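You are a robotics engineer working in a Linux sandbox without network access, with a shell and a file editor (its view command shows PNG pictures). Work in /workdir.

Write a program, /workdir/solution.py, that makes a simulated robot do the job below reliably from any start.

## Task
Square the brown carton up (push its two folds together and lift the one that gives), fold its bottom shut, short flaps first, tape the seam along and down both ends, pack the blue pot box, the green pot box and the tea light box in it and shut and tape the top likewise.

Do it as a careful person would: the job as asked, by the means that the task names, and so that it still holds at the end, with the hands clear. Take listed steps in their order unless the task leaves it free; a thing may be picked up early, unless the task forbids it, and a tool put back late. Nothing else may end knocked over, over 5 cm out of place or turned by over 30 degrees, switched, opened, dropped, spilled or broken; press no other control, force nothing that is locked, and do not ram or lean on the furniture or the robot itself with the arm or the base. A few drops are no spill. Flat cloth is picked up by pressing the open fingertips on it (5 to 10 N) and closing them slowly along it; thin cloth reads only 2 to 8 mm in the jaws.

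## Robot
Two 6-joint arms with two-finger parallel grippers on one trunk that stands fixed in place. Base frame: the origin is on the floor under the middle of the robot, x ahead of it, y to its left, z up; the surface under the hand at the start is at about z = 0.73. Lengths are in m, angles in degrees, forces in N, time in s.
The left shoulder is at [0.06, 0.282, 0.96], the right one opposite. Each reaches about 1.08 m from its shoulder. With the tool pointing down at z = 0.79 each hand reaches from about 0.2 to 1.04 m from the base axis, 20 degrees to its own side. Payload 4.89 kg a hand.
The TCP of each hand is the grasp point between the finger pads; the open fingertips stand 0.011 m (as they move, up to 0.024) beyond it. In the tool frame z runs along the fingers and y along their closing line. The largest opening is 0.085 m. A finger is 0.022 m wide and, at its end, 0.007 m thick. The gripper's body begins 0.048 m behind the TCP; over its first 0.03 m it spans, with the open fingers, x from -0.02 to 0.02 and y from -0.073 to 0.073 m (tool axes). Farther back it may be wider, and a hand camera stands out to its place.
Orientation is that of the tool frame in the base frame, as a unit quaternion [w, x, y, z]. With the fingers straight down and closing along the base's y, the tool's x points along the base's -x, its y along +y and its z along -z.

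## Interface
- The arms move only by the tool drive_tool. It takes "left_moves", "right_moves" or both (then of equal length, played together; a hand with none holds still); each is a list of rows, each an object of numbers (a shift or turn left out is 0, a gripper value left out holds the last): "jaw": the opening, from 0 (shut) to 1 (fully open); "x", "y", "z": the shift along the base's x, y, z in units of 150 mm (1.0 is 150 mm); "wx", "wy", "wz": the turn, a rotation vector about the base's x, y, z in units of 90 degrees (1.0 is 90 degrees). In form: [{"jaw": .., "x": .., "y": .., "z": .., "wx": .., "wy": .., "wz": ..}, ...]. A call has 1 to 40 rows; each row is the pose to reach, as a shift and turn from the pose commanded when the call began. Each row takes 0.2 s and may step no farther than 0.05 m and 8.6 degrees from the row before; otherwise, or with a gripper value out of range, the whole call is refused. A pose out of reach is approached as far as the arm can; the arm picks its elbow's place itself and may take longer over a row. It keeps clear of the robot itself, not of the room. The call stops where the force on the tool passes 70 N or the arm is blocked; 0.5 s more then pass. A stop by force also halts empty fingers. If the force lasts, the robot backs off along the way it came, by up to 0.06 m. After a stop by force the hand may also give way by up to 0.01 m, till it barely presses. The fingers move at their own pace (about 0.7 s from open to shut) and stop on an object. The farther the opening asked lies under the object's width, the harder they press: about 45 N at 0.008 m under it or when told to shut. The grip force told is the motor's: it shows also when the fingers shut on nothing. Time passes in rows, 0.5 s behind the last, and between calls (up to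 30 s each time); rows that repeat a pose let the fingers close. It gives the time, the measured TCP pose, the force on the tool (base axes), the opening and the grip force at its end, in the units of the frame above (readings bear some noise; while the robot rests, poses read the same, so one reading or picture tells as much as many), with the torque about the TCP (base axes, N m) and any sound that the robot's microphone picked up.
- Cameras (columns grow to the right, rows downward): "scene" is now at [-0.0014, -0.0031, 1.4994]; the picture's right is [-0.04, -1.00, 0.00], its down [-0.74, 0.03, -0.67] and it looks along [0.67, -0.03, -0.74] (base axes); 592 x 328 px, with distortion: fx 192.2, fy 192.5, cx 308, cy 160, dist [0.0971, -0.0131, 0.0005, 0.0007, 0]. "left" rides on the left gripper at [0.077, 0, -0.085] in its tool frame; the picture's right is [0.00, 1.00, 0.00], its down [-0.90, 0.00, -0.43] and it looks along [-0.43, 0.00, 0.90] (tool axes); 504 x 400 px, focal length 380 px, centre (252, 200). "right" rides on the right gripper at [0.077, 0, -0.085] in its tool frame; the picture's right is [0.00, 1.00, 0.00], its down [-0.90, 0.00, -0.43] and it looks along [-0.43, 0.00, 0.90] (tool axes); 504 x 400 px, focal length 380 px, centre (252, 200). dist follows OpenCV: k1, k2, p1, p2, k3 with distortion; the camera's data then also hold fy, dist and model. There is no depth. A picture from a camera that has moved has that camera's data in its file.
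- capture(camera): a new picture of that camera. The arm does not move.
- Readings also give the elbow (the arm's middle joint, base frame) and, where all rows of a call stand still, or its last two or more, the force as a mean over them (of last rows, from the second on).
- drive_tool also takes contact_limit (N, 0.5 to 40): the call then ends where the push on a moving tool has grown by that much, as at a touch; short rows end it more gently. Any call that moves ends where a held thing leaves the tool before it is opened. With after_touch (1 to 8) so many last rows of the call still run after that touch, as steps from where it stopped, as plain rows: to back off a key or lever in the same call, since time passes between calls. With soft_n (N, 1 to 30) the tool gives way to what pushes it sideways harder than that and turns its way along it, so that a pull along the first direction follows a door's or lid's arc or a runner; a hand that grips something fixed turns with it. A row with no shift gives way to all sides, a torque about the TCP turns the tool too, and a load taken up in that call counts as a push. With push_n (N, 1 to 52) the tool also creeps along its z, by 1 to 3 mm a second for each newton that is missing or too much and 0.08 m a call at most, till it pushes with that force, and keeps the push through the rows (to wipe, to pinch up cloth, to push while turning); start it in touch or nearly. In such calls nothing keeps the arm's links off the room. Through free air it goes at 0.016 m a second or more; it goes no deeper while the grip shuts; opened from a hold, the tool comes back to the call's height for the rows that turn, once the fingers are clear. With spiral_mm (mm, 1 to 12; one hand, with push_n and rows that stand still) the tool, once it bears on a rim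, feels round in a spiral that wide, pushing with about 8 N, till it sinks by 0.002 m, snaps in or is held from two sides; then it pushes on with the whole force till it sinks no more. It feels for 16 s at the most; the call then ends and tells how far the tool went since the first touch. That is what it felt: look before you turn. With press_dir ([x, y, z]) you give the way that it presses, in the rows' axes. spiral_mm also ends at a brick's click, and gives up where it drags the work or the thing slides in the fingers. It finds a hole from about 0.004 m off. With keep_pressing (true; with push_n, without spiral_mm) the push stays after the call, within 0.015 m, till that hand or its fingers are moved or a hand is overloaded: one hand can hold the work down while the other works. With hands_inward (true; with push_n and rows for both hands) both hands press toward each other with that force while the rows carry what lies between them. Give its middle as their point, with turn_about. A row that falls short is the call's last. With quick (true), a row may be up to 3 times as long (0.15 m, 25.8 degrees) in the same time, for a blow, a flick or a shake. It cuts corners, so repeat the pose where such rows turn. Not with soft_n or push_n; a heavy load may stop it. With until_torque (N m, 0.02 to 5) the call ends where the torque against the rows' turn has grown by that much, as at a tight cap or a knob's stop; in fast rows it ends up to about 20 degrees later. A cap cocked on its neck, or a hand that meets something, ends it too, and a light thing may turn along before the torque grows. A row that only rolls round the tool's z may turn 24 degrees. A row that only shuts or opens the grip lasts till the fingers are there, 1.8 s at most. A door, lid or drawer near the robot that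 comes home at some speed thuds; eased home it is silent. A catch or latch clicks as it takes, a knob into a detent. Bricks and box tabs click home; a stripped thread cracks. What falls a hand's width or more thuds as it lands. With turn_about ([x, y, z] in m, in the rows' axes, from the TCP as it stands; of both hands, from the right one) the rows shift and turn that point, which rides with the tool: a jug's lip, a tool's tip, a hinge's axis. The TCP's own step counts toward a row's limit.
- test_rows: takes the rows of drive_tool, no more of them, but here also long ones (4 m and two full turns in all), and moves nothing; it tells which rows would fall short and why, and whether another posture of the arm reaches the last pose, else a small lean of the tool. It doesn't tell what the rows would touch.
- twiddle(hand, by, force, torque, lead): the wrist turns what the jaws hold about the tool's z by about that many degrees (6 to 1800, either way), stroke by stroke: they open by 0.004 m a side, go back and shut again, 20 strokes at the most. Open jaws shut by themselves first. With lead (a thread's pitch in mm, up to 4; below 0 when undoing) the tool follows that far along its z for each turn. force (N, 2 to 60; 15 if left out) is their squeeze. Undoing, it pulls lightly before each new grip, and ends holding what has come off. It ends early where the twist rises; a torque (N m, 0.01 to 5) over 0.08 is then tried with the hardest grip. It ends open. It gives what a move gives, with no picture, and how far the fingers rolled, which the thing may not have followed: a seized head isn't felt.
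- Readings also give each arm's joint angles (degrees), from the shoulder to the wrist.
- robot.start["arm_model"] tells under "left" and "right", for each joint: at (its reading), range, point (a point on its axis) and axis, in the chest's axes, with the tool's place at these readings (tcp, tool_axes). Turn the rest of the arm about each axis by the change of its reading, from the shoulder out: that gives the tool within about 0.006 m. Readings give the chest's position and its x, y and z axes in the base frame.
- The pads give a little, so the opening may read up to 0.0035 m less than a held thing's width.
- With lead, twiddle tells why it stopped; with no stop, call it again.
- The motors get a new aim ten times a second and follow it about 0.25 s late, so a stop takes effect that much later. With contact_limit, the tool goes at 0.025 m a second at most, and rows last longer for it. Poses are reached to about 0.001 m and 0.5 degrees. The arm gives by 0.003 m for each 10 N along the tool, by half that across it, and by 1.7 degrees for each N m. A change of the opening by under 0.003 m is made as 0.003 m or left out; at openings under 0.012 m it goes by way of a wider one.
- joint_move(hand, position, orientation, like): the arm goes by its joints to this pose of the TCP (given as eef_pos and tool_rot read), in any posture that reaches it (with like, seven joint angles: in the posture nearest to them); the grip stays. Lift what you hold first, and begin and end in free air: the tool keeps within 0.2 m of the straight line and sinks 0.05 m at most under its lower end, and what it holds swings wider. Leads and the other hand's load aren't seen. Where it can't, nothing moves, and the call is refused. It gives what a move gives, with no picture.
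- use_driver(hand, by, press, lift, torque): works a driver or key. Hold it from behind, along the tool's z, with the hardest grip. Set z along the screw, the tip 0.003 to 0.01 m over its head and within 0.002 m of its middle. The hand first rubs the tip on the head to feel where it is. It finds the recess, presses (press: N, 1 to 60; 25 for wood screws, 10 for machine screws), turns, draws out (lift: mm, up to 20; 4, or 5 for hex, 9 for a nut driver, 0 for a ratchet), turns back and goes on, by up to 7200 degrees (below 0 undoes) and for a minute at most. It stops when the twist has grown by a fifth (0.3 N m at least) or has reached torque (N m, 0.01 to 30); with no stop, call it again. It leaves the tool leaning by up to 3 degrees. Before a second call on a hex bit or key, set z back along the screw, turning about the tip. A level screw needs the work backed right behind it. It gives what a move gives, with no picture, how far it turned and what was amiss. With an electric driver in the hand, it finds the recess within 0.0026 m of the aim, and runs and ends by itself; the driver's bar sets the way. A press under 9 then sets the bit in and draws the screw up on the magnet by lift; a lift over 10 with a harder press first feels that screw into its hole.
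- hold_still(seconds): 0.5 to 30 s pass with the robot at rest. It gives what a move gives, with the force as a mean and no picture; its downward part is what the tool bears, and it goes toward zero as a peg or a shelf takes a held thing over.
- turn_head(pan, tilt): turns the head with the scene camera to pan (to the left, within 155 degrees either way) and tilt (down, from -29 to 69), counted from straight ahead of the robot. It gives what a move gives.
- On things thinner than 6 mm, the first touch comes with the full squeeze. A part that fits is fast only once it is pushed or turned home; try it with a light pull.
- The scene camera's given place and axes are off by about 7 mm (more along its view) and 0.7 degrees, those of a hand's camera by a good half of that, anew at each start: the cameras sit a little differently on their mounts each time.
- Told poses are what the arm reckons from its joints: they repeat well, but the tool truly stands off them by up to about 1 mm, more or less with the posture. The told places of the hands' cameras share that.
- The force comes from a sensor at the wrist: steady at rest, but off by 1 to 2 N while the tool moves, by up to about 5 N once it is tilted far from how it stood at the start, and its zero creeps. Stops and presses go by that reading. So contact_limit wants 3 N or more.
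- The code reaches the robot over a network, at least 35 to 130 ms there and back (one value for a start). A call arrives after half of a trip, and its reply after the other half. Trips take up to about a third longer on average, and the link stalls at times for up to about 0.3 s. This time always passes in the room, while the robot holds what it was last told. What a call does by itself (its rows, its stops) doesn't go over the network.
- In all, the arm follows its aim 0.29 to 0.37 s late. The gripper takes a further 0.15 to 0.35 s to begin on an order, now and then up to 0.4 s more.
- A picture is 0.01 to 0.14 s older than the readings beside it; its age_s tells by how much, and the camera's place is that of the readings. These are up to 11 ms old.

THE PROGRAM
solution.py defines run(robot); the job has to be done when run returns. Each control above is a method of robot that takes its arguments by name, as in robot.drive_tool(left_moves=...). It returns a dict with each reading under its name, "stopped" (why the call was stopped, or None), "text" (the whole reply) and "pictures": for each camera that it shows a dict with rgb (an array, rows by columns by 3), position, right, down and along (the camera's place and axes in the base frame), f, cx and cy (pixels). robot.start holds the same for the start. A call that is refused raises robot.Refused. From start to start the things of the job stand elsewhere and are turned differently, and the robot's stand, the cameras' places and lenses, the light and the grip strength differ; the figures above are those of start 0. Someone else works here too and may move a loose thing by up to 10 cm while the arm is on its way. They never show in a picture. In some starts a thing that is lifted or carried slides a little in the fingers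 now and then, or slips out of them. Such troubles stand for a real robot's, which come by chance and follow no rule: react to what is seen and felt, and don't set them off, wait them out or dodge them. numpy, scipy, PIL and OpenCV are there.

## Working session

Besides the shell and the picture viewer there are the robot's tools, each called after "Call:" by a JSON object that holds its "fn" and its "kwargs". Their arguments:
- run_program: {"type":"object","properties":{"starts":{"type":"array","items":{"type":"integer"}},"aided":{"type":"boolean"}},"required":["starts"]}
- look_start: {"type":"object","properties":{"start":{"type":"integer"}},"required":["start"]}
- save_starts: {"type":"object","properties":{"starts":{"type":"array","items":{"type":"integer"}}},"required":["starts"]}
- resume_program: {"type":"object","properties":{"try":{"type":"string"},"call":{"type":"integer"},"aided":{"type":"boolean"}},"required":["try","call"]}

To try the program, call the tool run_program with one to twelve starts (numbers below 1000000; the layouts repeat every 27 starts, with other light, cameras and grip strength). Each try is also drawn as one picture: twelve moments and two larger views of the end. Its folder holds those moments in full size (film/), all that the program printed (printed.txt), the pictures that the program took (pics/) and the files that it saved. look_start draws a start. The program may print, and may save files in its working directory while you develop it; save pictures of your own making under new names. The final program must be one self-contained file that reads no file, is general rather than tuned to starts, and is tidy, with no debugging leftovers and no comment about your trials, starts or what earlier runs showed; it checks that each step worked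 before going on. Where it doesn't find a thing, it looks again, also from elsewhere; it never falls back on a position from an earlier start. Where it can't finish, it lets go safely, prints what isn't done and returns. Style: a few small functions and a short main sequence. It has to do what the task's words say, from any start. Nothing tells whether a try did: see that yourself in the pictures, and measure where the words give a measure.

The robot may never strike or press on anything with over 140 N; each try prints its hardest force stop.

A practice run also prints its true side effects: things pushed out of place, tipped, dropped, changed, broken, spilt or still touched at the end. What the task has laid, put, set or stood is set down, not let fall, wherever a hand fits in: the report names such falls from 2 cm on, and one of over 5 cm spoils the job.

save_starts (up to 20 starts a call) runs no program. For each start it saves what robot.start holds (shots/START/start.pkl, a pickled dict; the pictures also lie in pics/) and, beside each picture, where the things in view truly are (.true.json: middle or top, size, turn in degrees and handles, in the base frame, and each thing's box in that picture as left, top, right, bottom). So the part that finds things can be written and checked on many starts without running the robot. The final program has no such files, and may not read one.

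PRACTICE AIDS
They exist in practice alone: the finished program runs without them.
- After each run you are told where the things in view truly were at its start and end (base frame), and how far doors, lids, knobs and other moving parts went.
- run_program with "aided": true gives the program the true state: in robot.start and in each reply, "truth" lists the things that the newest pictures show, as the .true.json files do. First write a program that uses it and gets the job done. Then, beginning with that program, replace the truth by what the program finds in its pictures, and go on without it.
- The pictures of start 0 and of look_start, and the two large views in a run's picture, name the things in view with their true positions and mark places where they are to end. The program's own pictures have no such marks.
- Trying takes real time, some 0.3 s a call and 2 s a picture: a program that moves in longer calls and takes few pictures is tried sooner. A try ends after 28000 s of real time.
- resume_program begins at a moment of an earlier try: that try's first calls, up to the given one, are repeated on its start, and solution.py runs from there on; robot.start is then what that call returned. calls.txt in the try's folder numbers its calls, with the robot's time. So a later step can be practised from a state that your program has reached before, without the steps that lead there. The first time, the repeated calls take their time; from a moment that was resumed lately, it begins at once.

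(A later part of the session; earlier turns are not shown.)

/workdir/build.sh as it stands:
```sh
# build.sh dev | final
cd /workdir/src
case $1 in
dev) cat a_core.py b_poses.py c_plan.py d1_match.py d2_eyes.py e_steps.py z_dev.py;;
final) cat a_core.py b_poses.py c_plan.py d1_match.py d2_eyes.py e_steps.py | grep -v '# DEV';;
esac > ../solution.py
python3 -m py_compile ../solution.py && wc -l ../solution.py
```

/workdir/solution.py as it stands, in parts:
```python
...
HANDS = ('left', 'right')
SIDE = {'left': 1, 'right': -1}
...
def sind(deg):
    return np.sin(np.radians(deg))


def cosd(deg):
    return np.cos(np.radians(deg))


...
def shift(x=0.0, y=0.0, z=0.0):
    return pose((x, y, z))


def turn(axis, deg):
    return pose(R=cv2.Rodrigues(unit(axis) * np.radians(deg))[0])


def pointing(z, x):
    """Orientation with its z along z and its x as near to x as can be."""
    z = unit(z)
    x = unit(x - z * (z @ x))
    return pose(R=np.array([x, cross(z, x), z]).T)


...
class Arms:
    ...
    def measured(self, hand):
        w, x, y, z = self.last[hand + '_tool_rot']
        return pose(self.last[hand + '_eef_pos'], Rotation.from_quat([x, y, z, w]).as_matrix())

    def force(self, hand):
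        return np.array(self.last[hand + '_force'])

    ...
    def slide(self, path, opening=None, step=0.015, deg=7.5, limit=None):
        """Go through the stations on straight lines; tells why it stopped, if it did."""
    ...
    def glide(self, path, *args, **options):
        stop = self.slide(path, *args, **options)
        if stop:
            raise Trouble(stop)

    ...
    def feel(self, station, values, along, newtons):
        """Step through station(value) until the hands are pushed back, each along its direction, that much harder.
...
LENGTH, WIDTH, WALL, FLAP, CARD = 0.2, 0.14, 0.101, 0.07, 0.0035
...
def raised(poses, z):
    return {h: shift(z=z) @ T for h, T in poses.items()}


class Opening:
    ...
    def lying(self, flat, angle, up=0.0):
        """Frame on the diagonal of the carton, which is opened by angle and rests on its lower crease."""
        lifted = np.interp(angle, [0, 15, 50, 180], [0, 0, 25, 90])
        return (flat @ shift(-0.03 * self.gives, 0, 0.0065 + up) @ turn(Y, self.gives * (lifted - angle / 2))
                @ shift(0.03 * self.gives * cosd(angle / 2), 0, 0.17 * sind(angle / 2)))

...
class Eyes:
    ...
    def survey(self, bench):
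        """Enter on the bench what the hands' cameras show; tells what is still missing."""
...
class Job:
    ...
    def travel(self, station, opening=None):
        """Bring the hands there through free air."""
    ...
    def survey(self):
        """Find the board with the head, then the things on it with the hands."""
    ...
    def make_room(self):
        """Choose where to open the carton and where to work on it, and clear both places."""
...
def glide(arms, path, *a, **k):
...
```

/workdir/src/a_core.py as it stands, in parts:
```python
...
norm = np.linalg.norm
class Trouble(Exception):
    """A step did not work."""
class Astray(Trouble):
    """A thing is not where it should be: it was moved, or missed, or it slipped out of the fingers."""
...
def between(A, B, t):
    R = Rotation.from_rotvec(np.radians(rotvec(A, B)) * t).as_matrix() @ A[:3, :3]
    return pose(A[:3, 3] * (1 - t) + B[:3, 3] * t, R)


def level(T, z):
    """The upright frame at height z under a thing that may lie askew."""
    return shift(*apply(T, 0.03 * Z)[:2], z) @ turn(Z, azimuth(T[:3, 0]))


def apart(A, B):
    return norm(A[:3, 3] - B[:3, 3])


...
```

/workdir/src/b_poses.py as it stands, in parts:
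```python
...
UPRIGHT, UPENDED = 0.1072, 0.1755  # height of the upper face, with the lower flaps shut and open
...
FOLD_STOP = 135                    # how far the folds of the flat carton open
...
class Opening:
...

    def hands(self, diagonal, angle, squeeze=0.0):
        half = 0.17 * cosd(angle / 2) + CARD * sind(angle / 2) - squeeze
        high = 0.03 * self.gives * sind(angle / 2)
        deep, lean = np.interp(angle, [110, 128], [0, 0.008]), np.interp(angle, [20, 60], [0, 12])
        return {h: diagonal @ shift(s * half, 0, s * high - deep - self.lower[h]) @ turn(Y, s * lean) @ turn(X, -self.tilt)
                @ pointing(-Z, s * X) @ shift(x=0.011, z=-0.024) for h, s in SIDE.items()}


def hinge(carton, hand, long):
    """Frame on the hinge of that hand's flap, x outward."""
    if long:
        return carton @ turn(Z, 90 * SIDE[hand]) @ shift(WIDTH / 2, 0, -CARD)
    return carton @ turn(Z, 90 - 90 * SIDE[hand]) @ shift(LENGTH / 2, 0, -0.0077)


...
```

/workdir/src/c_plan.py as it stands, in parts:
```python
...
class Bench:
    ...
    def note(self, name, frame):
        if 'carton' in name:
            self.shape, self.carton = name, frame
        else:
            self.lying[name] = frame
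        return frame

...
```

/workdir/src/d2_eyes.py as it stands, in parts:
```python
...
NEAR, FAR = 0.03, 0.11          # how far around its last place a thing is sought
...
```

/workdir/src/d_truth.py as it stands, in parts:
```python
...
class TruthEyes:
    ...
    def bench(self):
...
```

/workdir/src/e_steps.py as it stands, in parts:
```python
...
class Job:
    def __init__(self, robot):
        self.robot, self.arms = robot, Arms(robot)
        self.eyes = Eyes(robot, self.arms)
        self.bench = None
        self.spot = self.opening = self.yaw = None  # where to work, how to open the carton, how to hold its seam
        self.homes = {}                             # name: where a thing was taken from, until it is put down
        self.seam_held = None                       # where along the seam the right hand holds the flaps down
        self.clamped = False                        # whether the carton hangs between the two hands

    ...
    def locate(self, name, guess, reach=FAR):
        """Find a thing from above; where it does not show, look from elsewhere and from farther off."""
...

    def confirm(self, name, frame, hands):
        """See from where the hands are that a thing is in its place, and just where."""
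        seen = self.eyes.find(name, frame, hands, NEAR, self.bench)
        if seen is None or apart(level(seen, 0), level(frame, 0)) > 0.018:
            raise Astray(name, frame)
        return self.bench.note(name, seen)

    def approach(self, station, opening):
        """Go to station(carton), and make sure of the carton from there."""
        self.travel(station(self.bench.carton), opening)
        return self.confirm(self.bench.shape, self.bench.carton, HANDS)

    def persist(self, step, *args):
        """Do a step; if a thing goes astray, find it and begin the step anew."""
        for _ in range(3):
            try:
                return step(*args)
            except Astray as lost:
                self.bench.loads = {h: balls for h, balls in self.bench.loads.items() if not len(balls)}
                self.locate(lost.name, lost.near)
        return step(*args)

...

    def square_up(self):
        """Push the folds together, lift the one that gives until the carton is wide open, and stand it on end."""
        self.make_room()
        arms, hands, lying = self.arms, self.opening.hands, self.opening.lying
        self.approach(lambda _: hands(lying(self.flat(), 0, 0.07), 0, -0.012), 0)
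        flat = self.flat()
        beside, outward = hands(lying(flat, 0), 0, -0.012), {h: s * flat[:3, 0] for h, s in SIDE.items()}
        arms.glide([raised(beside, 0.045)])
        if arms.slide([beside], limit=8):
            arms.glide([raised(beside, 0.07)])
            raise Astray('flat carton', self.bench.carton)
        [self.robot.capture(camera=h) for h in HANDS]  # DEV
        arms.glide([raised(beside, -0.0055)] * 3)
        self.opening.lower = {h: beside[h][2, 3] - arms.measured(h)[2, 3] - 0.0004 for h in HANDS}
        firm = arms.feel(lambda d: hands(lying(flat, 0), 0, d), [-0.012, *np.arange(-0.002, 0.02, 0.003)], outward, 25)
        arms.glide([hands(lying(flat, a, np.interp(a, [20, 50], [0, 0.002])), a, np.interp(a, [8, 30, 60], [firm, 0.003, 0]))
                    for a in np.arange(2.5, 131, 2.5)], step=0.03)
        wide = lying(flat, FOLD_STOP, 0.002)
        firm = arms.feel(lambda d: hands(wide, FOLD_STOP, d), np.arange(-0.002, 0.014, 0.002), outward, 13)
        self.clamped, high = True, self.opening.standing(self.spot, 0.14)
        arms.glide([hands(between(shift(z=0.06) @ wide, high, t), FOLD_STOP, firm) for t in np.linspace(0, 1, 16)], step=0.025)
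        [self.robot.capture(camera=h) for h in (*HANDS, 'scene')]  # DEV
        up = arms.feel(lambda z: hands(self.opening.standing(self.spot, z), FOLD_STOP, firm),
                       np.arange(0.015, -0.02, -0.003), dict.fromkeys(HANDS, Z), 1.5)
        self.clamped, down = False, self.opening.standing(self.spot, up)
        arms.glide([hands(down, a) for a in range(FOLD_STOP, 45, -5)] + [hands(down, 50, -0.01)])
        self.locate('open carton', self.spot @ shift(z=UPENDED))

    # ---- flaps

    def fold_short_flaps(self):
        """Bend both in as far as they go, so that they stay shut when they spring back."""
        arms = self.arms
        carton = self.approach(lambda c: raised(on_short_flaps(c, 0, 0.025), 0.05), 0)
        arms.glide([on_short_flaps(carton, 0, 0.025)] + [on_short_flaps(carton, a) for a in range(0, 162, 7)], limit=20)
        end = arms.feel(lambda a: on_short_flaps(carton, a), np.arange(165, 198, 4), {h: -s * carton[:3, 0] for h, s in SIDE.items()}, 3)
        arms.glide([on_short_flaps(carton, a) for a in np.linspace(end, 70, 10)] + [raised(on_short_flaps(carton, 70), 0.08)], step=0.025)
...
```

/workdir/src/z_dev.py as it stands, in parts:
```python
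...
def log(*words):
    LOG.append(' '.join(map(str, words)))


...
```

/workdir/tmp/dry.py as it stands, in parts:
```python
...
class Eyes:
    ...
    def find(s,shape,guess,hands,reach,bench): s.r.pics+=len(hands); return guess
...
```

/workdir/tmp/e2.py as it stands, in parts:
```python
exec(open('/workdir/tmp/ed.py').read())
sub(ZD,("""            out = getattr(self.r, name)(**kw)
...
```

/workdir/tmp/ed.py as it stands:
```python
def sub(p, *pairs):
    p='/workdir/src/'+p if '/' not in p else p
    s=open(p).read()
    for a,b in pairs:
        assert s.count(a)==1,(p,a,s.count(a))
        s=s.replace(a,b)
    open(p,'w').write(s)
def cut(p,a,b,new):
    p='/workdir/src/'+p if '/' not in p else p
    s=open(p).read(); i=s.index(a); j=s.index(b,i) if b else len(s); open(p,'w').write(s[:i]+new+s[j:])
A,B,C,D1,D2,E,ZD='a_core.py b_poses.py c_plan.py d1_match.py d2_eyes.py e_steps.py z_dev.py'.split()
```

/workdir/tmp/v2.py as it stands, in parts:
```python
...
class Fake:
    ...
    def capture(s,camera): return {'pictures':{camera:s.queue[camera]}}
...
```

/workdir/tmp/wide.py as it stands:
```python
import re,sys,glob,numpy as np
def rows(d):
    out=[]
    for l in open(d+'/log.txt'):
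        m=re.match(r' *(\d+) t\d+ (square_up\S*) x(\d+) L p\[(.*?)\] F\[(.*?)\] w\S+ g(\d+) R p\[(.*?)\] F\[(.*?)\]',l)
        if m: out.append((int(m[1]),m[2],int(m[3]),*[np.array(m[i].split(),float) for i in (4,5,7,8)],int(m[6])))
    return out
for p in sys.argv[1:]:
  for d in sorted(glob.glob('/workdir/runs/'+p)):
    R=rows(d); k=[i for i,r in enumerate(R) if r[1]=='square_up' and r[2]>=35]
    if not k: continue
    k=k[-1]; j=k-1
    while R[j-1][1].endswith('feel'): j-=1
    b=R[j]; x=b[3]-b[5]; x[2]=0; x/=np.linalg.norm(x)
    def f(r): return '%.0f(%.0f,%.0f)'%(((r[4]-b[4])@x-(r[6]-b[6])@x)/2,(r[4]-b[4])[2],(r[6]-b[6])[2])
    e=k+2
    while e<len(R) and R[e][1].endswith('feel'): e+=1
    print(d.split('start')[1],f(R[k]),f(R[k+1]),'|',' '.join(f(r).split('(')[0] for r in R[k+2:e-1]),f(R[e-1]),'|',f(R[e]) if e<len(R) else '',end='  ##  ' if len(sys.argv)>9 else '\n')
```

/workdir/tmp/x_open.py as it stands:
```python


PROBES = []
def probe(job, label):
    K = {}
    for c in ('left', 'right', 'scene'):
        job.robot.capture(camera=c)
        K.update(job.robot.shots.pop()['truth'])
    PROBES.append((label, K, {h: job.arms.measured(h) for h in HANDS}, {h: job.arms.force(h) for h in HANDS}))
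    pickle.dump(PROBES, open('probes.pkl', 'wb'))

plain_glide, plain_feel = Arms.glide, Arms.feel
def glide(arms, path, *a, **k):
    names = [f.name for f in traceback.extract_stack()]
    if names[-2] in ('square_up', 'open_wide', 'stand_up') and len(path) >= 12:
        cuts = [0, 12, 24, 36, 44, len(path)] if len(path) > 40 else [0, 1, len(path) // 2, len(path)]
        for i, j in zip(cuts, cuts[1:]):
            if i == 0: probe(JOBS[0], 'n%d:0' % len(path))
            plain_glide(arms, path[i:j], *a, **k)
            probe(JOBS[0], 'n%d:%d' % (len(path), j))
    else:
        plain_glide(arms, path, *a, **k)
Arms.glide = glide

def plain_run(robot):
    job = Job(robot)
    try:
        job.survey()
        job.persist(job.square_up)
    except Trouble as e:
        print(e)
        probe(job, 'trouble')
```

```bash
cd /workdir; export OMP_NUM_THREADS=1; python3 tmp/contacts.py '049_*' | cut -c1-150
```

```text
049_start126
   n52:0   a  2.5  L x -0.4 depth  1.9 along  -6 skew  -2 tilt  30  R x -0.3 depth  8.4 along   1 skew  -1 tilt -30  low -0.2 F 29
   n52:12  a 32.4  L x -0.7 depth  1.5 along  -6 skew  -2 tilt  30  R x -0.3 depth  7.6 along   1 skew  -1 tilt -30  low -0.5 F 4
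   n52:24  a 58.0  L x -0.9 depth -1.1 along  -4 skew  -1 tilt  30  R x  0.7 depth  7.3 along   1 skew  -1 tilt -30  low 6.5 F 3
   n52:36  a 89.5  L x -1.4 depth -0.5 along  -4 skew  -2 tilt  31  R x  0.5 depth  7.0 along   1 skew  -2 tilt -30  low 5.2 F 2
   n52:44  a109.7  L x -0.5 depth -0.1 along  -5 skew  -2 tilt  31  R x  1.6 depth  5.9 along   1 skew  -1 tilt -30  low 5.2 F 2
   n52:52  a129.4  L x -1.0 depth  0.5 along  -5 skew  -3 tilt  31  R x  0.4 depth  7.9 along   2 skew  -3 tilt -30  low 0.0 F 4
   n16:0   a135.0  L x -0.5 depth  0.4 along  -5 skew  -3 tilt  31  R x  0.5 depth  7.6 along   1 skew  -2 tilt -30  low 0.0 F 17
   n16:1   a135.0  L x -1.2 depth  0.3 along  -4 skew  -3 tilt  31  R x  0.4 depth  8.4 along   2 skew  -2 tilt -30  low 57.3 F 13
   n16:8   a135.0  L x -1.3 depth  0.8 along  -5 skew  -3 tilt  31  R x -0.2 depth  7.7 along   1 skew  -2 tilt -29  low 121.5 F 15
   n16:16  a135.0  L x -0.9 depth  0.5 along  -5 skew  -3 tilt  31  R x  0.6 depth  5.5 along   1 skew  -1 tilt -30  low 255.5 F 14
   n19:0   a135.0  L x -1.7 depth  0.7 along  -5 skew  -1 tilt  31  R x -0.1 depth  5.2 along   1 skew  -1 tilt -30  low 121.0 F 14
   n19:1   a135.0  L x  0.1 depth -0.2 along  -4 skew  -2 tilt  30  R x  0.7 depth  5.2 along   2 skew  -2 tilt -29  low 121.5 F 3
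   n19:9   a 98.3  L x  2.4 depth -0.3 along  -3 skew  -0 tilt  30  R x  5.2 depth  2.9 along   5 skew   0 tilt -30  low 121.0 F 0
   n19:19  a 98.3  L x 51.2 depth  2.3 along  -5 skew  -0 tilt  30  R x 50.1 depth-16.1 along  -4 skew   0 tilt -30  low 121.0 F 0
049_start127
   n52:0   a  2.6  L x -0.1 depth  1.7 along  -6 skew  -2 tilt  30  R x  0.1 depth  8.2 along   1 skew  -0 tilt -31  low -0.2 F 30
   n52:12  a 32.5  L x -0.9 depth  2.7 along  -6 skew  -1 tilt  30  R x -0.0 depth  7.6 along   1 skew  -1 tilt -30  low 0.0 F 7
   n52:24  a 58.2  L x -1.2 depth -1.3 along  -3 skew  -1 tilt  30  R x  0.9 depth  7.9 along   2 skew  -1 tilt -30  low 5.8 F 4
   n52:36  a 89.6  L x -2.2 depth  0.3 along  -5 skew  -1 tilt  30  R x  0.5 depth  6.3 along   1 skew  -1 tilt -30  low 5.2 F 3
   n52:44  a110.0  L x -0.8 depth -0.5 along  -3 skew  -1 tilt  31  R x  0.6 depth  6.0 along   1 skew  -1 tilt -30  low 4.5 F 2
   n52:52  a129.6  L x -0.9 depth  0.1 along  -4 skew  -2 tilt  31  R x  0.8 depth  7.6 along   1 skew  -2 tilt -30  low 0.0 F 5
   n16:0   a135.0  L x -0.8 depth -0.1 along  -4 skew  -3 tilt  30  R x  0.7 depth  8.4 along   1 skew  -2 tilt -30  low 0.0 F 19
   n16:1   a135.0  L x -1.5 depth  0.5 along  -4 skew  -3 tilt  30  R x -0.2 depth  8.6 along   1 skew  -2 tilt -30  low 57.3 F 13
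   n16:8   a135.0  L x -1.9 depth  0.6 along  -4 skew  -2 tilt  30  R x  0.2 depth  8.8 along   2 skew  -1 tilt -30  low 120.0 F 13
   n16:16  a135.0  L x -1.1 depth  1.3 along  -6 skew  -2 tilt  31  R x  0.2 depth  7.2 along   1 skew  -2 tilt -30  low 255.8 F 16
   n19:0   a135.0  L x -1.5 depth  1.0 along  -4 skew  -1 tilt  30  R x  0.4 depth  7.7 along   1 skew  -1 tilt -30  low 121.5 F 15
   n19:1   a135.0  L x -0.7 depth -0.1 along  -4 skew  -2 tilt  31  R x  0.3 depth  7.6 along   1 skew  -2 tilt -30  low 121.5 F 4
   n19:9   a 98.2  L x  1.7 depth -0.1 along  -5 skew   0 tilt  30  R x  5.1 depth  4.4 along   6 skew   0 tilt -30  low 121.0 F -0
   n19:19  a 98.2  L x 50.3 depth  1.8 along  -5 skew   0 tilt  30  R x 50.3 depth-15.2 along  -3 skew  -0 tilt -30  low 121.0 F 0
049_start133
   n52:0   a  2.0  L x  0.6 depth  1.6 along  -5 skew  -2 tilt  30  R x  1.0 depth  7.3 along   1 skew  -0 tilt -30  low 0.5 F 26
   n52:12  a  2.0  L x -0.1 depth  1.0 along  -6 skew  -2 tilt  30  R x  0.4 depth  7.9 along   1 skew  -1 tilt -30  low 34.5 F 21
   n52:24  a 58.6  L x -0.7 depth -0.1 along  -5 skew  -1 tilt  30  R x  1.3 depth  6.6 along   1 skew  -2 tilt -30  low 5.8 F 3
   n52:36  a 90.1  L x -0.5 depth -0.7 along  -5 skew  -2 tilt  31  R x  2.0 depth  6.0 along  -0 skew  -2 tilt -30  low 3.5 F 2
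   n52:44  a110.0  L x -0.4 depth  0.1 along  -5 skew  -2 tilt  31  R x  1.2 depth  5.9 along  -0 skew  -3 tilt -30  low 4.5 F 2
   n52:52  a130.0  L x -0.8 depth  1.3 along  -5 skew  -3 tilt  31  R x  0.6 depth  7.7 along   0 skew  -3 tilt -30  low -0.2 F 4
   n16:0   a135.0  L x -0.3 depth  1.0 along  -5 skew  -4 tilt  31  R x  1.0 depth  7.7 along  -0 skew  -3 tilt -29  low -0.3 F 18
   n16:1   a135.0  L x  0.5 depth  0.7 along  -5 skew  -4 tilt  31  R x  1.7 depth  8.2 along   1 skew  -3 tilt -29  low 58.5 F 15
   n16:8   a135.0  L x  0.1 depth -0.0 along  -5 skew  -4 tilt  31  R x  0.4 depth  6.6 along   1 skew  -3 tilt -29  low 116.0 F 15
   n16:16  a135.0  L x -0.3 depth  1.7 along  -6 skew  -3 tilt  31  R x  0.5 depth  6.1 along   1 skew  -2 tilt -29  low 256.0 F 17
   n19:0   a135.0  L x -0.7 depth  0.2 along  -4 skew  -2 tilt  31  R x  0.3 depth  7.3 along   1 skew  -1 tilt -30  low 121.5 F 16
   n19:1   a135.0  L x -0.7 depth -0.2 along  -5 skew  -3 tilt  30  R x  0.5 depth  6.8 along   0 skew  -3 tilt -28  low 120.7 F 3
   n19:9   a 98.4  L x  3.3 depth -0.2 along  -4 skew   0 tilt  30  R x  4.7 depth  2.0 along   5 skew  -0 tilt -30  low 121.0 F -0
   n19:19  a 98.4  L x 52.2 depth  2.4 along  -5 skew   0 tilt  30  R x 50.3 depth-16.5 along  -4 skew  -0 tilt -30  low 121.0 F -0
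```

```bash
cd /workdir
python3 - <<'EOF'
import re,glob,numpy as np,sys
sys.argv=['x']; exec(open('/workdir/tmp/wide.py').read())
o=[]
for d in sorted(glob.glob('/workdir/runs/04[578]_*')):
    R=rows(d); k=[i for i,r in enumerate(R) if r[1]=='square_up' and r[2]>=35]
    if not k: continue
    r=R[k[-1]-1]; x=r[3]-r[5]; x[2]=0; D=np.linalg.norm(x); x/=D
    o.append('%s:%.0f/%.0f'%(d.split('start')[1],(r[4]-r[6])@x/2,D*1000))
print(*o)
EOF
```

```text
81:28/361 82:27/360 83:27/361 86:27/361 89:27/361 91:29/361 92:28/360 98:29/361 110:29/361 111:29/361 112:28/360 114:27/359 115:27/360 120:28/361 121:28/360 122:30/360 123:30/361 124:28/361 125:29/360 115:28/361 117:30/361 126:29/360 127:29/361 128:29/360 129:29/360 130:32/361 131:27/361 132:30/362 133:28/361 134:28/360
```

```bash
cd /workdir; cat > tmp/x_pop.py <<'EOF'


def plain_run(robot):
    job = Job(robot); arms = job.arms
    job.survey(); job.make_room()
    op = job.opening; lying = op.lying
    def hands(diagonal, angle, squeeze, leans=(0, 0), ups=(0, 0)):
        half = 0.17 * cosd(angle / 2) + CARD * sind(angle / 2) - squeeze
        high = 0.03 * op.gives * sind(angle / 2)
        return {h: diagonal @ shift(s * half, 0, s * high - op.lower[h] + up) @ turn(Y, s * lean) @ turn(X, -op.tilt)
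                @ pointing(-Z, s * X) @ shift(x=0.011, z=-0.024) for (h, s), lean, up in zip(SIDE.items(), leans, ups)}
    flat = job.flat()
    job.travel(hands(lying(flat, 0, 0.07), 0, -0.012), 0)
    beside, outward = hands(lying(flat, 0), 0, -0.012), {h: s * flat[:3, 0] for h, s in SIDE.items()}
    arms.glide([raised(beside, 0.045)]); arms.slide([beside], limit=8)
    arms.glide([raised(beside, -0.0055)] * 3)
    op.lower = {h: beside[h][2, 3] - arms.measured(h)[2, 3] - 0.0004 for h in HANDS}
    out = ['lower %s' % np.round([1000 * v for v in op.lower.values()], 1)]
    def push(): return np.mean([arms.force(h) @ outward[h] for h in HANDS])
    for leans, ups, N in [((0, 0), (0, 0), 25), ((0, 0), (0, 0), 38), ((-4, 0), (0, 0), 25), ((4, 0), (0, 0), 25), ((0, -4), (0, 0), 25), ((0, 4), (0, 0), 25),
                          ((-4, -4), (0, 0), 25), ((4, 4), (0, 0), 25), ((-4, 4), (0, 0), 25), ((4, -4), (0, 0), 25), ((-8, 0), (0, 0), 38),
                          ((0, 8), (0, 0.009), 25), ((-4, 8), (0, 0.009), 25), ((8, 0), (0.003, 0), 25), ((0, 0), (0, 0), 15), ((0, 0), (0, 0), 25)]:
        H = lambda a, d: hands(lying(flat, a), a, d, leans, ups)
        firm = arms.feel(lambda d: H(0, d), [-0.012, 0.0, *np.arange(0.004, 0.03, 0.004)], outward, N)
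        row = []
        for a in (0, 4, 8, 12, 17, 22):
            arms.glide([H(a, firm)] * 3); row.append(round(push()))
            if row[-1] < 0.55 * N: break
        out.append('%s %s N%d: %s' % (leans, ups[0] * 1000 or ups[1] * 1000 or '', N, row))
        arms.glide([H(a, 0.002), H(0, 0), H(0, -0.012)], step=0.008)
        open('pop.txt', 'w').write('\n'.join(out) + '\n')
EOF
bash build.sh dev >/dev/null; cat tmp/x_pop.py >> solution.py; python3 -c "import solution"
```

```text
(no output)
```

Call:
{"fn": "run_program", "kwargs": {"starts": [133,126], "aided": true}}

```text
start 133: the program ran to its end; ended at 317 s after 206 calls; force stops 0; side effects: none; picture: runs/050_start133/film.png
truly, at the start (base frame, m): brown carton middle [0.665, 0.193, 0.744], turned -55.0 degrees; blue pot box middle [0.616, -0.172, 0.763], turned -37.0 degrees; brown carton inside top [0.628, 0.167, 0.815], turned -55.0 degrees; green pot box middle [0.485, -0.296, 0.763], turned 164.0 degrees; tea light box middle [0.44, -0.141, 0.76], turned -78.0 degrees; brown carton left wall middle [0.648, 0.217, 0.75], turned to 2.0 degrees (shut 90.0, open 0.0); brown carton left top flap middle [0.715, 0.264, 0.75], turned to 0.0 degrees (shut 90.0, open 0.0); brown carton left bottom flap middle [0.58, 0.17, 0.75], turned to 0.0 degrees (shut 90.0, open 0.0); brown carton front top flap middle [0.736, 0.242, 0.744], turned to 0.0 degrees (shut 90.0, open 0.0); brown carton front bottom flap middle [0.594, 0.143, 0.744], turned to 0.0 degrees (shut 90.0, open 0.0); brown carton back bottom flap middle [0.674, 0.028, 0.753], turned to 0.0 degrees (shut 90.0, open 0.0); brown carton right bottom flap middle [0.694, 0.006, 0.746], turned to -0.0 degrees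 (shut 90.0, open 0.0); carton leaflet middle [0.851, -0.187, 0.863], turned -140.0 degrees; packing board middle [0.667, 0.074, 0.736], turned -135.0 degrees; brown carton back wall middle [0.745, 0.078, 0.753], turned to 178.0 degrees (shut 90.0, open 0.0); brown carton back top flap middle [0.815, 0.127, 0.753], turned to 0.0 degrees (shut 90.0, open 0.0)
truly, at the end (base frame, m): blue pot box middle [0.616, -0.172, 0.763], turned -37.0 degrees; brown carton inside top [0.628, 0.169, 0.815], turned -57.0 degrees; green pot box middle [0.485, -0.296, 0.763], turned 164.0 degrees; tea light box middle [0.44, -0.142, 0.76], turned -78.0 degrees; brown carton left wall middle [0.647, 0.221, 0.766], turned to 15.6 degrees (shut 90.0, open 0.0); brown carton right wall middle [0.758, 0.053, 0.763], turned to 15.6 degrees (shut 90.0, open 0.0); brown carton left bottom flap middle [0.578, 0.176, 0.766], turned to 0.2 degrees (shut 90.0, open 0.0); brown carton right bottom flap middle [0.689, 0.008, 0.763], turned to 0.0 degrees (shut 90.0, open 0.0); brown carton back wall middle [0.74, 0.081, 0.785], turned to 164.4 degrees (shut 90.0, open 0.0); brown carton right top flap middle [0.827, 0.098, 0.763], turned to -0.0 degrees (shut 90.0, open 0.0); brown carton left top flap middle [0.716, 0.266, 0.766], turned to 0.2 degrees (shut 90.0, open 0.0); brown carton front bottom flap middle [0.593, 0.146, 0.744], turned to 0.2 degrees (shut 90.0, open 0.0); brown carton back bottom flap middle [0.667, 0.033, 0.785], turned to 0.0 degrees (shut 90.0, open 0.0); brown carton back top flap middle [0.812, 0.128, 0.785], turned to 0.0 degrees (shut 90.0, open 0.0); brown carton front top flap middle [0.738, 0.241, 0.744], turned to 0.2 degrees (shut 90.0, open 0.0); carton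 leaflet middle [0.852, -0.188, 0.863], turned -139.0 degrees
truly, parts that move: brown carton left wall turns from 90 (shut) to 0 (open) degrees: 2 at the start, 2 to 38.8 on the way, 15.6 at the end; brown carton left top flap turns from 90 (shut) to 0 (open) degrees: 0 at the start, 0 to 0.2 on the way, 0.2 at the end; brown carton left bottom flap turns from 90 (shut) to 0 (open) degrees: 0 at the start, 0 to 0.2 on the way, 0.2 at the end; brown carton front top flap turns from 90 (shut) to 0 (open) degrees: 0 at the start, 0 to 0.2 on the way, 0.2 at the end; brown carton front bottom flap turns from 90 (shut) to 0 (open) degrees: 0 at the start, 0 to 0.3 on the way, 0.2 at the end; brown carton back bottom flap turns from 90 (shut) to 0 (open) degrees: 0 at the start, 0 to 0 on the way, 0 at the end; brown carton right bottom flap turns from 90 (shut) to 0 (open) degrees: -0 at the start, -0 to -0 on the way, 0 at the end; brown carton back wall turns from 90 (shut) to 0 (open) degrees: 178 at the start, 141.2 to 178 on the way, 164.4 at the end

start 126: the program ran to its end; ended at 329 s after 203 calls; force stops 0; side effects: none; picture: runs/050_start126/film.png
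truly, at the start (base frame, m): brown carton middle [0.667, 0.184, 0.744], turned -135.0 degrees; blue pot box middle [0.436, -0.062, 0.763], turned 141.0 degrees; brown carton inside top [0.636, 0.216, 0.815], turned -135.0 degrees; green pot box middle [0.415, -0.212, 0.763], turned -34.0 degrees; tea light box middle [0.323, -0.022, 0.76], turned -26.0 degrees; carton leaflet middle [0.827, -0.212, 0.863], turned -132.0 degrees; red tape gun middle [0.839, 0.343, 0.771], turned -50.0 degrees; brown carton left bottom flap middle [0.631, 0.264, 0.75], turned to 0.0 degrees (shut 90.0, open 0.0); brown carton left wall middle [0.689, 0.206, 0.75], turned to 2.0 degrees (shut 90.0, open 0.0); brown carton front bottom flap middle [0.606, 0.246, 0.744], turned to 0.0 degrees (shut 90.0, open 0.0); brown carton back top flap middle [0.629, 0.025, 0.753], turned to 0.0 degrees (shut 90.0, open 0.0); brown carton left top flap middle [0.747, 0.147, 0.75], turned to 0.0 degrees (shut 90.0, open 0.0); brown carton front top flap middle [0.728, 0.123, 0.744], turned to 0.0 degrees (shut 90.0, open 0.0); packing board middle [0.625, 0.128, 0.736], turned -135.0 degrees; brown carton back wall middle [0.568, 0.086, 0.753], turned to 178.0 degrees (shut 90.0, open 0.0); brown carton back bottom flap middle [0.507, 0.147, 0.753], turned to 0.0 degrees (shut 90.0, open 0.0)
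truly, at the end (base frame, m): blue pot box middle [0.436, -0.062, 0.763], turned 141.0 degrees; brown carton inside top [0.632, 0.217, 0.815], turned -138.0 degrees; green pot box middle [0.416, -0.211, 0.763], turned -34.0 degrees; tea light box middle [0.323, -0.022, 0.76], turned -26.0 degrees; brown carton left wall middle [0.686, 0.206, 0.766], turned to 14.9 degrees (shut 90.0, open 0.0); brown carton left bottom flap middle [0.631, 0.267, 0.765], turned to 0.4 degrees (shut 90.0, open 0.0); red tape gun middle [0.839, 0.343, 0.771], turned -50.0 degrees; brown carton right top flap middle [0.593, 0.01, 0.762], turned to 0.0 degrees (shut 90.0, open 0.0); brown carton right bottom flap middle [0.482, 0.132, 0.762], turned to 0.0 degrees (shut 90.0, open 0.0); brown carton back wall middle [0.562, 0.093, 0.784], turned to 165.1 degrees (shut 90.0, open 0.0); brown carton left top flap middle [0.742, 0.145, 0.765], turned to 0.4 degrees (shut 90.0, open 0.0); brown carton front bottom flap middle [0.604, 0.248, 0.744], turned to 0.2 degrees (shut 90.0, open 0.0); brown carton back top flap middle [0.62, 0.029, 0.784], turned to 0.0 degrees (shut 90.0, open 0.0); brown carton back bottom flap middle [0.504, 0.157, 0.784], turned to 0.0 degrees (shut 90.0, open 0.0); brown carton front top flap middle [0.72, 0.12, 0.744], turned to 0.2 degrees (shut 90.0, open 0.0); packing board middle [0.625, 0.128, 0.736], turned -135.0 degrees
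truly, parts that move: brown carton left bottom flap turns from 90 (shut) to 0 (open) degrees: 0 at the start, 0 to 0.4 on the way, 0.4 at the end; brown carton left wall turns from 90 (shut) to 0 (open) degrees: 2 at the start, 2 to 38.1 on the way, 14.9 at the end; brown carton front bottom flap turns from 90 (shut) to 0 (open) degrees: 0 at the start, 0 to 0.4 on the way, 0.2 at the end; brown carton back top flap turns from 90 (shut) to 0 (open) degrees: 0 at the start, 0 to 0 on the way, 0 at the end; brown carton left top flap turns from 90 (shut) to 0 (open) degrees: 0 at the start, 0 to 0.4 on the way, 0.4 at the end; brown carton front top flap turns from 90 (shut) to 0 (open) degrees: 0 at the start, 0 to 0.3 on the way, 0.2 at the end; brown carton back wall turns from 90 (shut) to 0 (open) degrees: 178 at the start, 141.9 to 178 on the way, 165.1 at the end; brown carton back bottom flap turns from 90 (shut) to 0 (open) degrees: 0 at the start, 0 to 0 on the way, 0 at the end
```

```bash
cd /workdir; paste runs/050_start133/pop.txt <(cut -d: -f2 runs/050_start126/pop.txt) | expand -t 52
```

```text
lower [6.1 3.9]                                     lower [4.  4.4]
(0, 0)  N25: [27, 25, 25, 25, 25, 23]                [25, 22, 24, 21, 19, 19]
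(0, 0)  N38: [37, 37, 37, 37, 35, 35]                [39, 36, 35, 34, 32, 30]
(-4, 0)  N25: [24, 25, 23, 23, 23, 22]               [26, 23, 22, 21, 19, 19]
(4, 0)  N25: [25, 24, 24, 22, 22, 21]                [25, 24, 22, 21, 20, 18]
(0, -4)  N25: [24, 23, 23, 23, 22, 20]               [25, 21, 20, 18, 16, 16]
(0, 4)  N25: [26, 23, 23, 21, 22, 21]                [27, 23, 22, 20, 18, 15]
(-4, -4)  N25: [25, 24, 24, 23, 21, 20]              [24, 21, 18, 17, 14, 14]
(4, 4)  N25: [25, 23, 23, 22, 21, 20]                [26, 23, 21, 18, 16, 13]
(-4, 4)  N25: [25, 22, 21, 19, 18, 16]               [23, 21, 20, 16, 15, 12]
(4, -4)  N25: [25, 23, 22, 21, 18, 18]               [26, 23, 22, 19, 16, 14]
(-8, 0)  N38: [38, 34, 32, 32, 29, 28]               [38, 36, 32, 30, 26, 23]
(0, 8) 9.0 N25: [25, 23, 22, 21, 18, 17]             [25, 22, 19, 18, 14, 12]
(-4, 8) 9.0 N25: [24, 22, 20, 20, 17, 16]            [25, 22, 18, 17, 15, 12]
(8, 0) 3.0 N25: [25, 22, 21, 19, 17, 14]             [25, 22, 19, 17, 15, 13]
(0, 0)  N15: [15, 14, 11, 9, 8]                      [15, 11, 10, 6]
(0, 0)  N25: [25, 22, 19, 20, 17, 13]                [25, 22, 19, 16, 14, 12]
```

```bash
cd /workdir; python3 - <<'EOF'
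import re,numpy as np
for d in ('050_start126','050_start133'):
    R=[]
    for l in open('runs/%s/log.txt'%d):
        m=re.match(r' *(\d+) t\d+ (\S*) x(\d+) L p\[(.*?)\] F\[(.*?)\] w\S+ g(\d+) R p\[(.*?)\] F\[(.*?)\]',l)
        if m and 'travel' not in m[2]: R.append((int(m[1]),m[2],*[np.array(m[i].split(),float) for i in (4,5,7,8)]))
    for r in R[5:16]+R[-8:-1]:
        x=r[2]-r[4]; D=np.linalg.norm(x); x[2]=0; x/=np.linalg.norm(x)
        print('%d %s D%.0f z%.0f/%.0f L%.0f,%.0f R%.0f,%.0f'%(r[0],r[1][:1],D*1000,(r[2][2]-.742)*1000,(r[4][2]-.742)*1000,r[3]@x,r[3][2],-r[5]@x,r[5][2]),end=' | ')
    print()
EOF
```

```text
14 f D361 z24/23 L12,1 R12,3 | 15 f D361 z24/23 L20,1 R23,6 | 16 f D359 z26/23 L30,0 R35,9 | 17  D360 z25/23 L24,0 R26,6 | 18  D361 z40/23 L21,1 R22,6 | 19  D359 z54/23 L22,2 R26,6 | 20  D359 z68/23 L20,3 R22,6 | 21  D357 z80/24 L19,4 R18,-0 | 22  D355 z86/33 L19,5 R18,-1 | 23  D386 z23/23 L0,1 R-1,-0 | 24 f D386 z23/23 L0,1 R-1,-0 | 195 f D359 z25/23 L27,-0 R28,6 | 196  D359 z26/23 L25,-0 R25,5 | 197  D358 z40/24 L22,1 R22,5 | 198  D356 z54/24 L20,3 R18,4 | 199  D353 z67/24 L17,2 R16,2 | 200  D351 z80/27 L15,3 R14,1 | 201  D347 z84/35 L13,2 R11,2 | 
14 f D363 z20/23 L10,3 R11,0 | 15 f D361 z20/25 L22,5 R21,0 | 16 f D361 z20/25 L32,5 R30,0 | 17  D361 z20/25 L27,4 R26,0 | 18  D362 z32/24 L25,0 R25,0 | 19  D362 z47/24 L25,2 R25,-0 | 20  D359 z62/24 L25,4 R25,1 | 21  D357 z75/27 L25,5 R24,-1 | 22  D355 z80/37 L25,7 R22,0 | 23  D386 z20/23 L-0,1 R-0,1 | 24 f D386 z20/23 L-0,1 R-1,0 | 198 f D358 z20/29 L32,6 R28,7 | 199  D360 z20/27 L25,5 R24,7 | 200  D358 z33/27 L22,1 R22,5 | 201  D357 z48/26 L20,3 R19,5 | 202  D354 z62/26 L19,3 R20,4 | 203  D351 z74/29 L18,5 R17,3 | 204  D347 z79/38 L13,4 R14,3 | 
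```

```bash
cd /workdir; export OMP_NUM_THREADS=1 OPENBLAS_NUM_THREADS=1
cat > tmp/e3.py <<'EOF'
exec(open('/workdir/tmp/ed.py').read())
cut(B,"    def hands(self, diagonal","def hinge(",'''    def hands(self, diagonal, angle, squeeze=0.0):
        """The sides of the shut fingers on the folds. They lean so as to face along the line from one fold to the other."""
        half = 0.17 * cosd(angle / 2) + CARD * sind(angle / 2) - squeeze
        high, deep = 0.03 * self.gives * sind(angle / 2), np.interp(angle, [110, 128], [0, 0.008])
        lean = {self.gives: np.interp(angle, [60, 120], [-5, -2]), -self.gives: np.interp(angle, [20, 120], [0, 18])}
        return {h: diagonal @ shift(s * half, 0, s * high - deep - self.lower[h]) @ turn(Y, s * lean[s]) @ turn(X, -self.tilt)
                @ pointing(-Z, s * X) @ shift(x=0.011, z=-0.024) for h, s in SIDE.items()}


''')
cut(E,"    def square_up(self):","    # ---- flaps",'''    def reach_folds(self):
        """Set the fingertips on the board, beside the two folds."""
        arms, hands, lying = self.arms, self.opening.hands, self.opening.lying
        self.approach(lambda _: hands(lying(self.flat(), 0, 0.07), 0, -0.012), 0)
        beside = hands(lying(self.flat(), 0), 0, -0.012)
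        arms.glide([raised(beside, 0.045)])
        if arms.slide([beside], limit=8):
            arms.glide([raised(beside, 0.07)])
            raise Astray('flat carton', self.bench.carton)
        arms.glide([raised(beside, -0.0055)] * 3)
        self.opening.lower = {h: beside[h][2, 3] - arms.measured(h)[2, 3] - 0.0004 for h in HANDS}

    def open_wide(self):
        """Push the folds together and lift the one that gives, as far as they go; gives the squeeze that holds the carton."""
        arms, flat = self.arms, self.flat()
        outward = {h: s * flat[:3, 0] for h, s in SIDE.items()}

        def station(angle, squeeze):
            return self.opening.hands(self.opening.lying(flat, angle, np.interp(angle, [20, 50], [0, 0.002])), angle, squeeze)
        for newtons in (32, 45):
            firm = arms.feel(lambda d: station(0, d), [-0.012, *np.arange(-0.002, 0.026, 0.003)], outward, newtons)
            arms.glide([station(a, np.interp(a, [12, 32], [firm, 0.003])) for a in range(2, 33, 2)])
            if np.mean([arms.force(h) @ outward[h] for h in HANDS]) < 16:
                arms.glide([station(a, np.interp(a, [32, 60], [0.003, 0])) for a in np.arange(35, 131, 2.5)], step=0.03)
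                return arms.feel(lambda d: station(FOLD_STOP, d), np.arange(-0.002, 0.024, 0.002), outward, 13)
            arms.glide([station(a, 0.003) for a in range(28, -1, -4)])
        raise Trouble('the fold does not give')

    def square_up(self):
        """Open the carton well past square, as it springs back, and stand it on end."""
        self.make_room()
        self.reach_folds()
        arms, hands, standing, firm = self.arms, self.opening.hands, self.opening.standing, self.open_wide()
        self.clamped, wide = True, self.opening.lying(self.flat(), FOLD_STOP, 0.062)
        arms.glide([hands(between(wide, standing(self.spot, 0.14), t), FOLD_STOP, firm) for t in np.linspace(0, 1, 16)], step=0.025)
        [self.robot.capture(camera=h) for h in (*HANDS, 'scene')]  # DEV
        up = arms.feel(lambda z: hands(standing(self.spot, z), FOLD_STOP, firm), np.arange(0.015, -0.02, -0.003), dict.fromkeys(HANDS, Z), 1.5)
        self.clamped, down = False, standing(self.spot, up)
        arms.glide([hands(down, a) for a in range(FOLD_STOP, 45, -5)] + [hands(down, 50, -0.01)])
        self.locate('open carton', self.spot @ shift(z=UPENDED))

''')
cut(E,"    def confirm(self","    def approach(",'''    def confirm(self, name, frame, hands):
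        """See from where the hands are that a thing is in its place, and just where. A second look from above counts for more."""
        seen = self.eyes.find(name, frame, hands, NEAR, self.bench)
        certain, self.rechecked = self.rechecked == name, None
        if seen is not None and apart(level(seen, 0), level(frame, 0)) < 0.018:
            return self.bench.note(name, seen)
        if certain:
            return frame
        raise Astray(name, frame)

''')
sub(E,("""                self.locate(lost.name, lost.near)
""","""                if apart(self.locate(lost.name, lost.near), lost.near) < 0.006:
                    self.rechecked = lost.name
"""),("""        self.seam_held = None    ""","""        self.rechecked = None                       # the thing that was just found in its place after all
        self.seam_held = None    """))
EOF
python3 tmp/e3.py; sed -i "s/cuts = .*/cuts = [0, len(path)] if names[-2] == 'open_wide' and len(path) < 20 else [0, 11, 31, len(path)] if len(path) > 30 else [0, 1, len(path)]/; s/if i == 0: probe/if i == 0 and len(path) != 39: probe/" tmp/x_open.py; cat tmp/rooms.py | head -20; cat tmp/dryall.sh
```

```text
exec(open('/workdir/tmp/load.py').read())
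for s in map(int,sys.argv[1:]):
    b=bench_of(s); t=time.time(); flat=b.carton if b.carton[:3,0]@b.board[:3,0]>0 else b.carton@turn(Z,180)
    place,op=choose_opening(b,flat,1); spot=choose_spot(b,op); low,high=spot@shift(z=UPRIGHT),spot@shift(z=UPENDED)
    print(s,spot[:2,3],round(azimuth(spot[:3,0])),'on board',(inv(b.board)@spot)[:2,3],'room %.3f'%spot_room(b,spot,op,-1),[(y,round(float(r),3)) for y,r in (holding_yaw(b,high),holding_yaw(b,low),tipping_tilt(b,spot))],len(in_the_way(b,opening_area(flat)+opening_area(place),spot)),'over %.3f'%overhang(b,spot,(LENGTH,WIDTH)),'%.0f s'%(time.time()-t))
cd /workdir; export OMP_NUM_THREADS=1 OPENBLAS_NUM_THREADS=1
(python3 tmp/dry.py $1 0 1 2 3 4 5 6 7 8 9 10 11 12 13 > tmp/o1.txt 2>&1 &  python3 tmp/dry.py $1 14 15 16 17 18 19 20 21 22 23 24 25 26 > tmp/o2.txt 2>&1; wait); cat tmp/o1.txt tmp/o2.txt | grep -v "put_down>travel.*load block"
```

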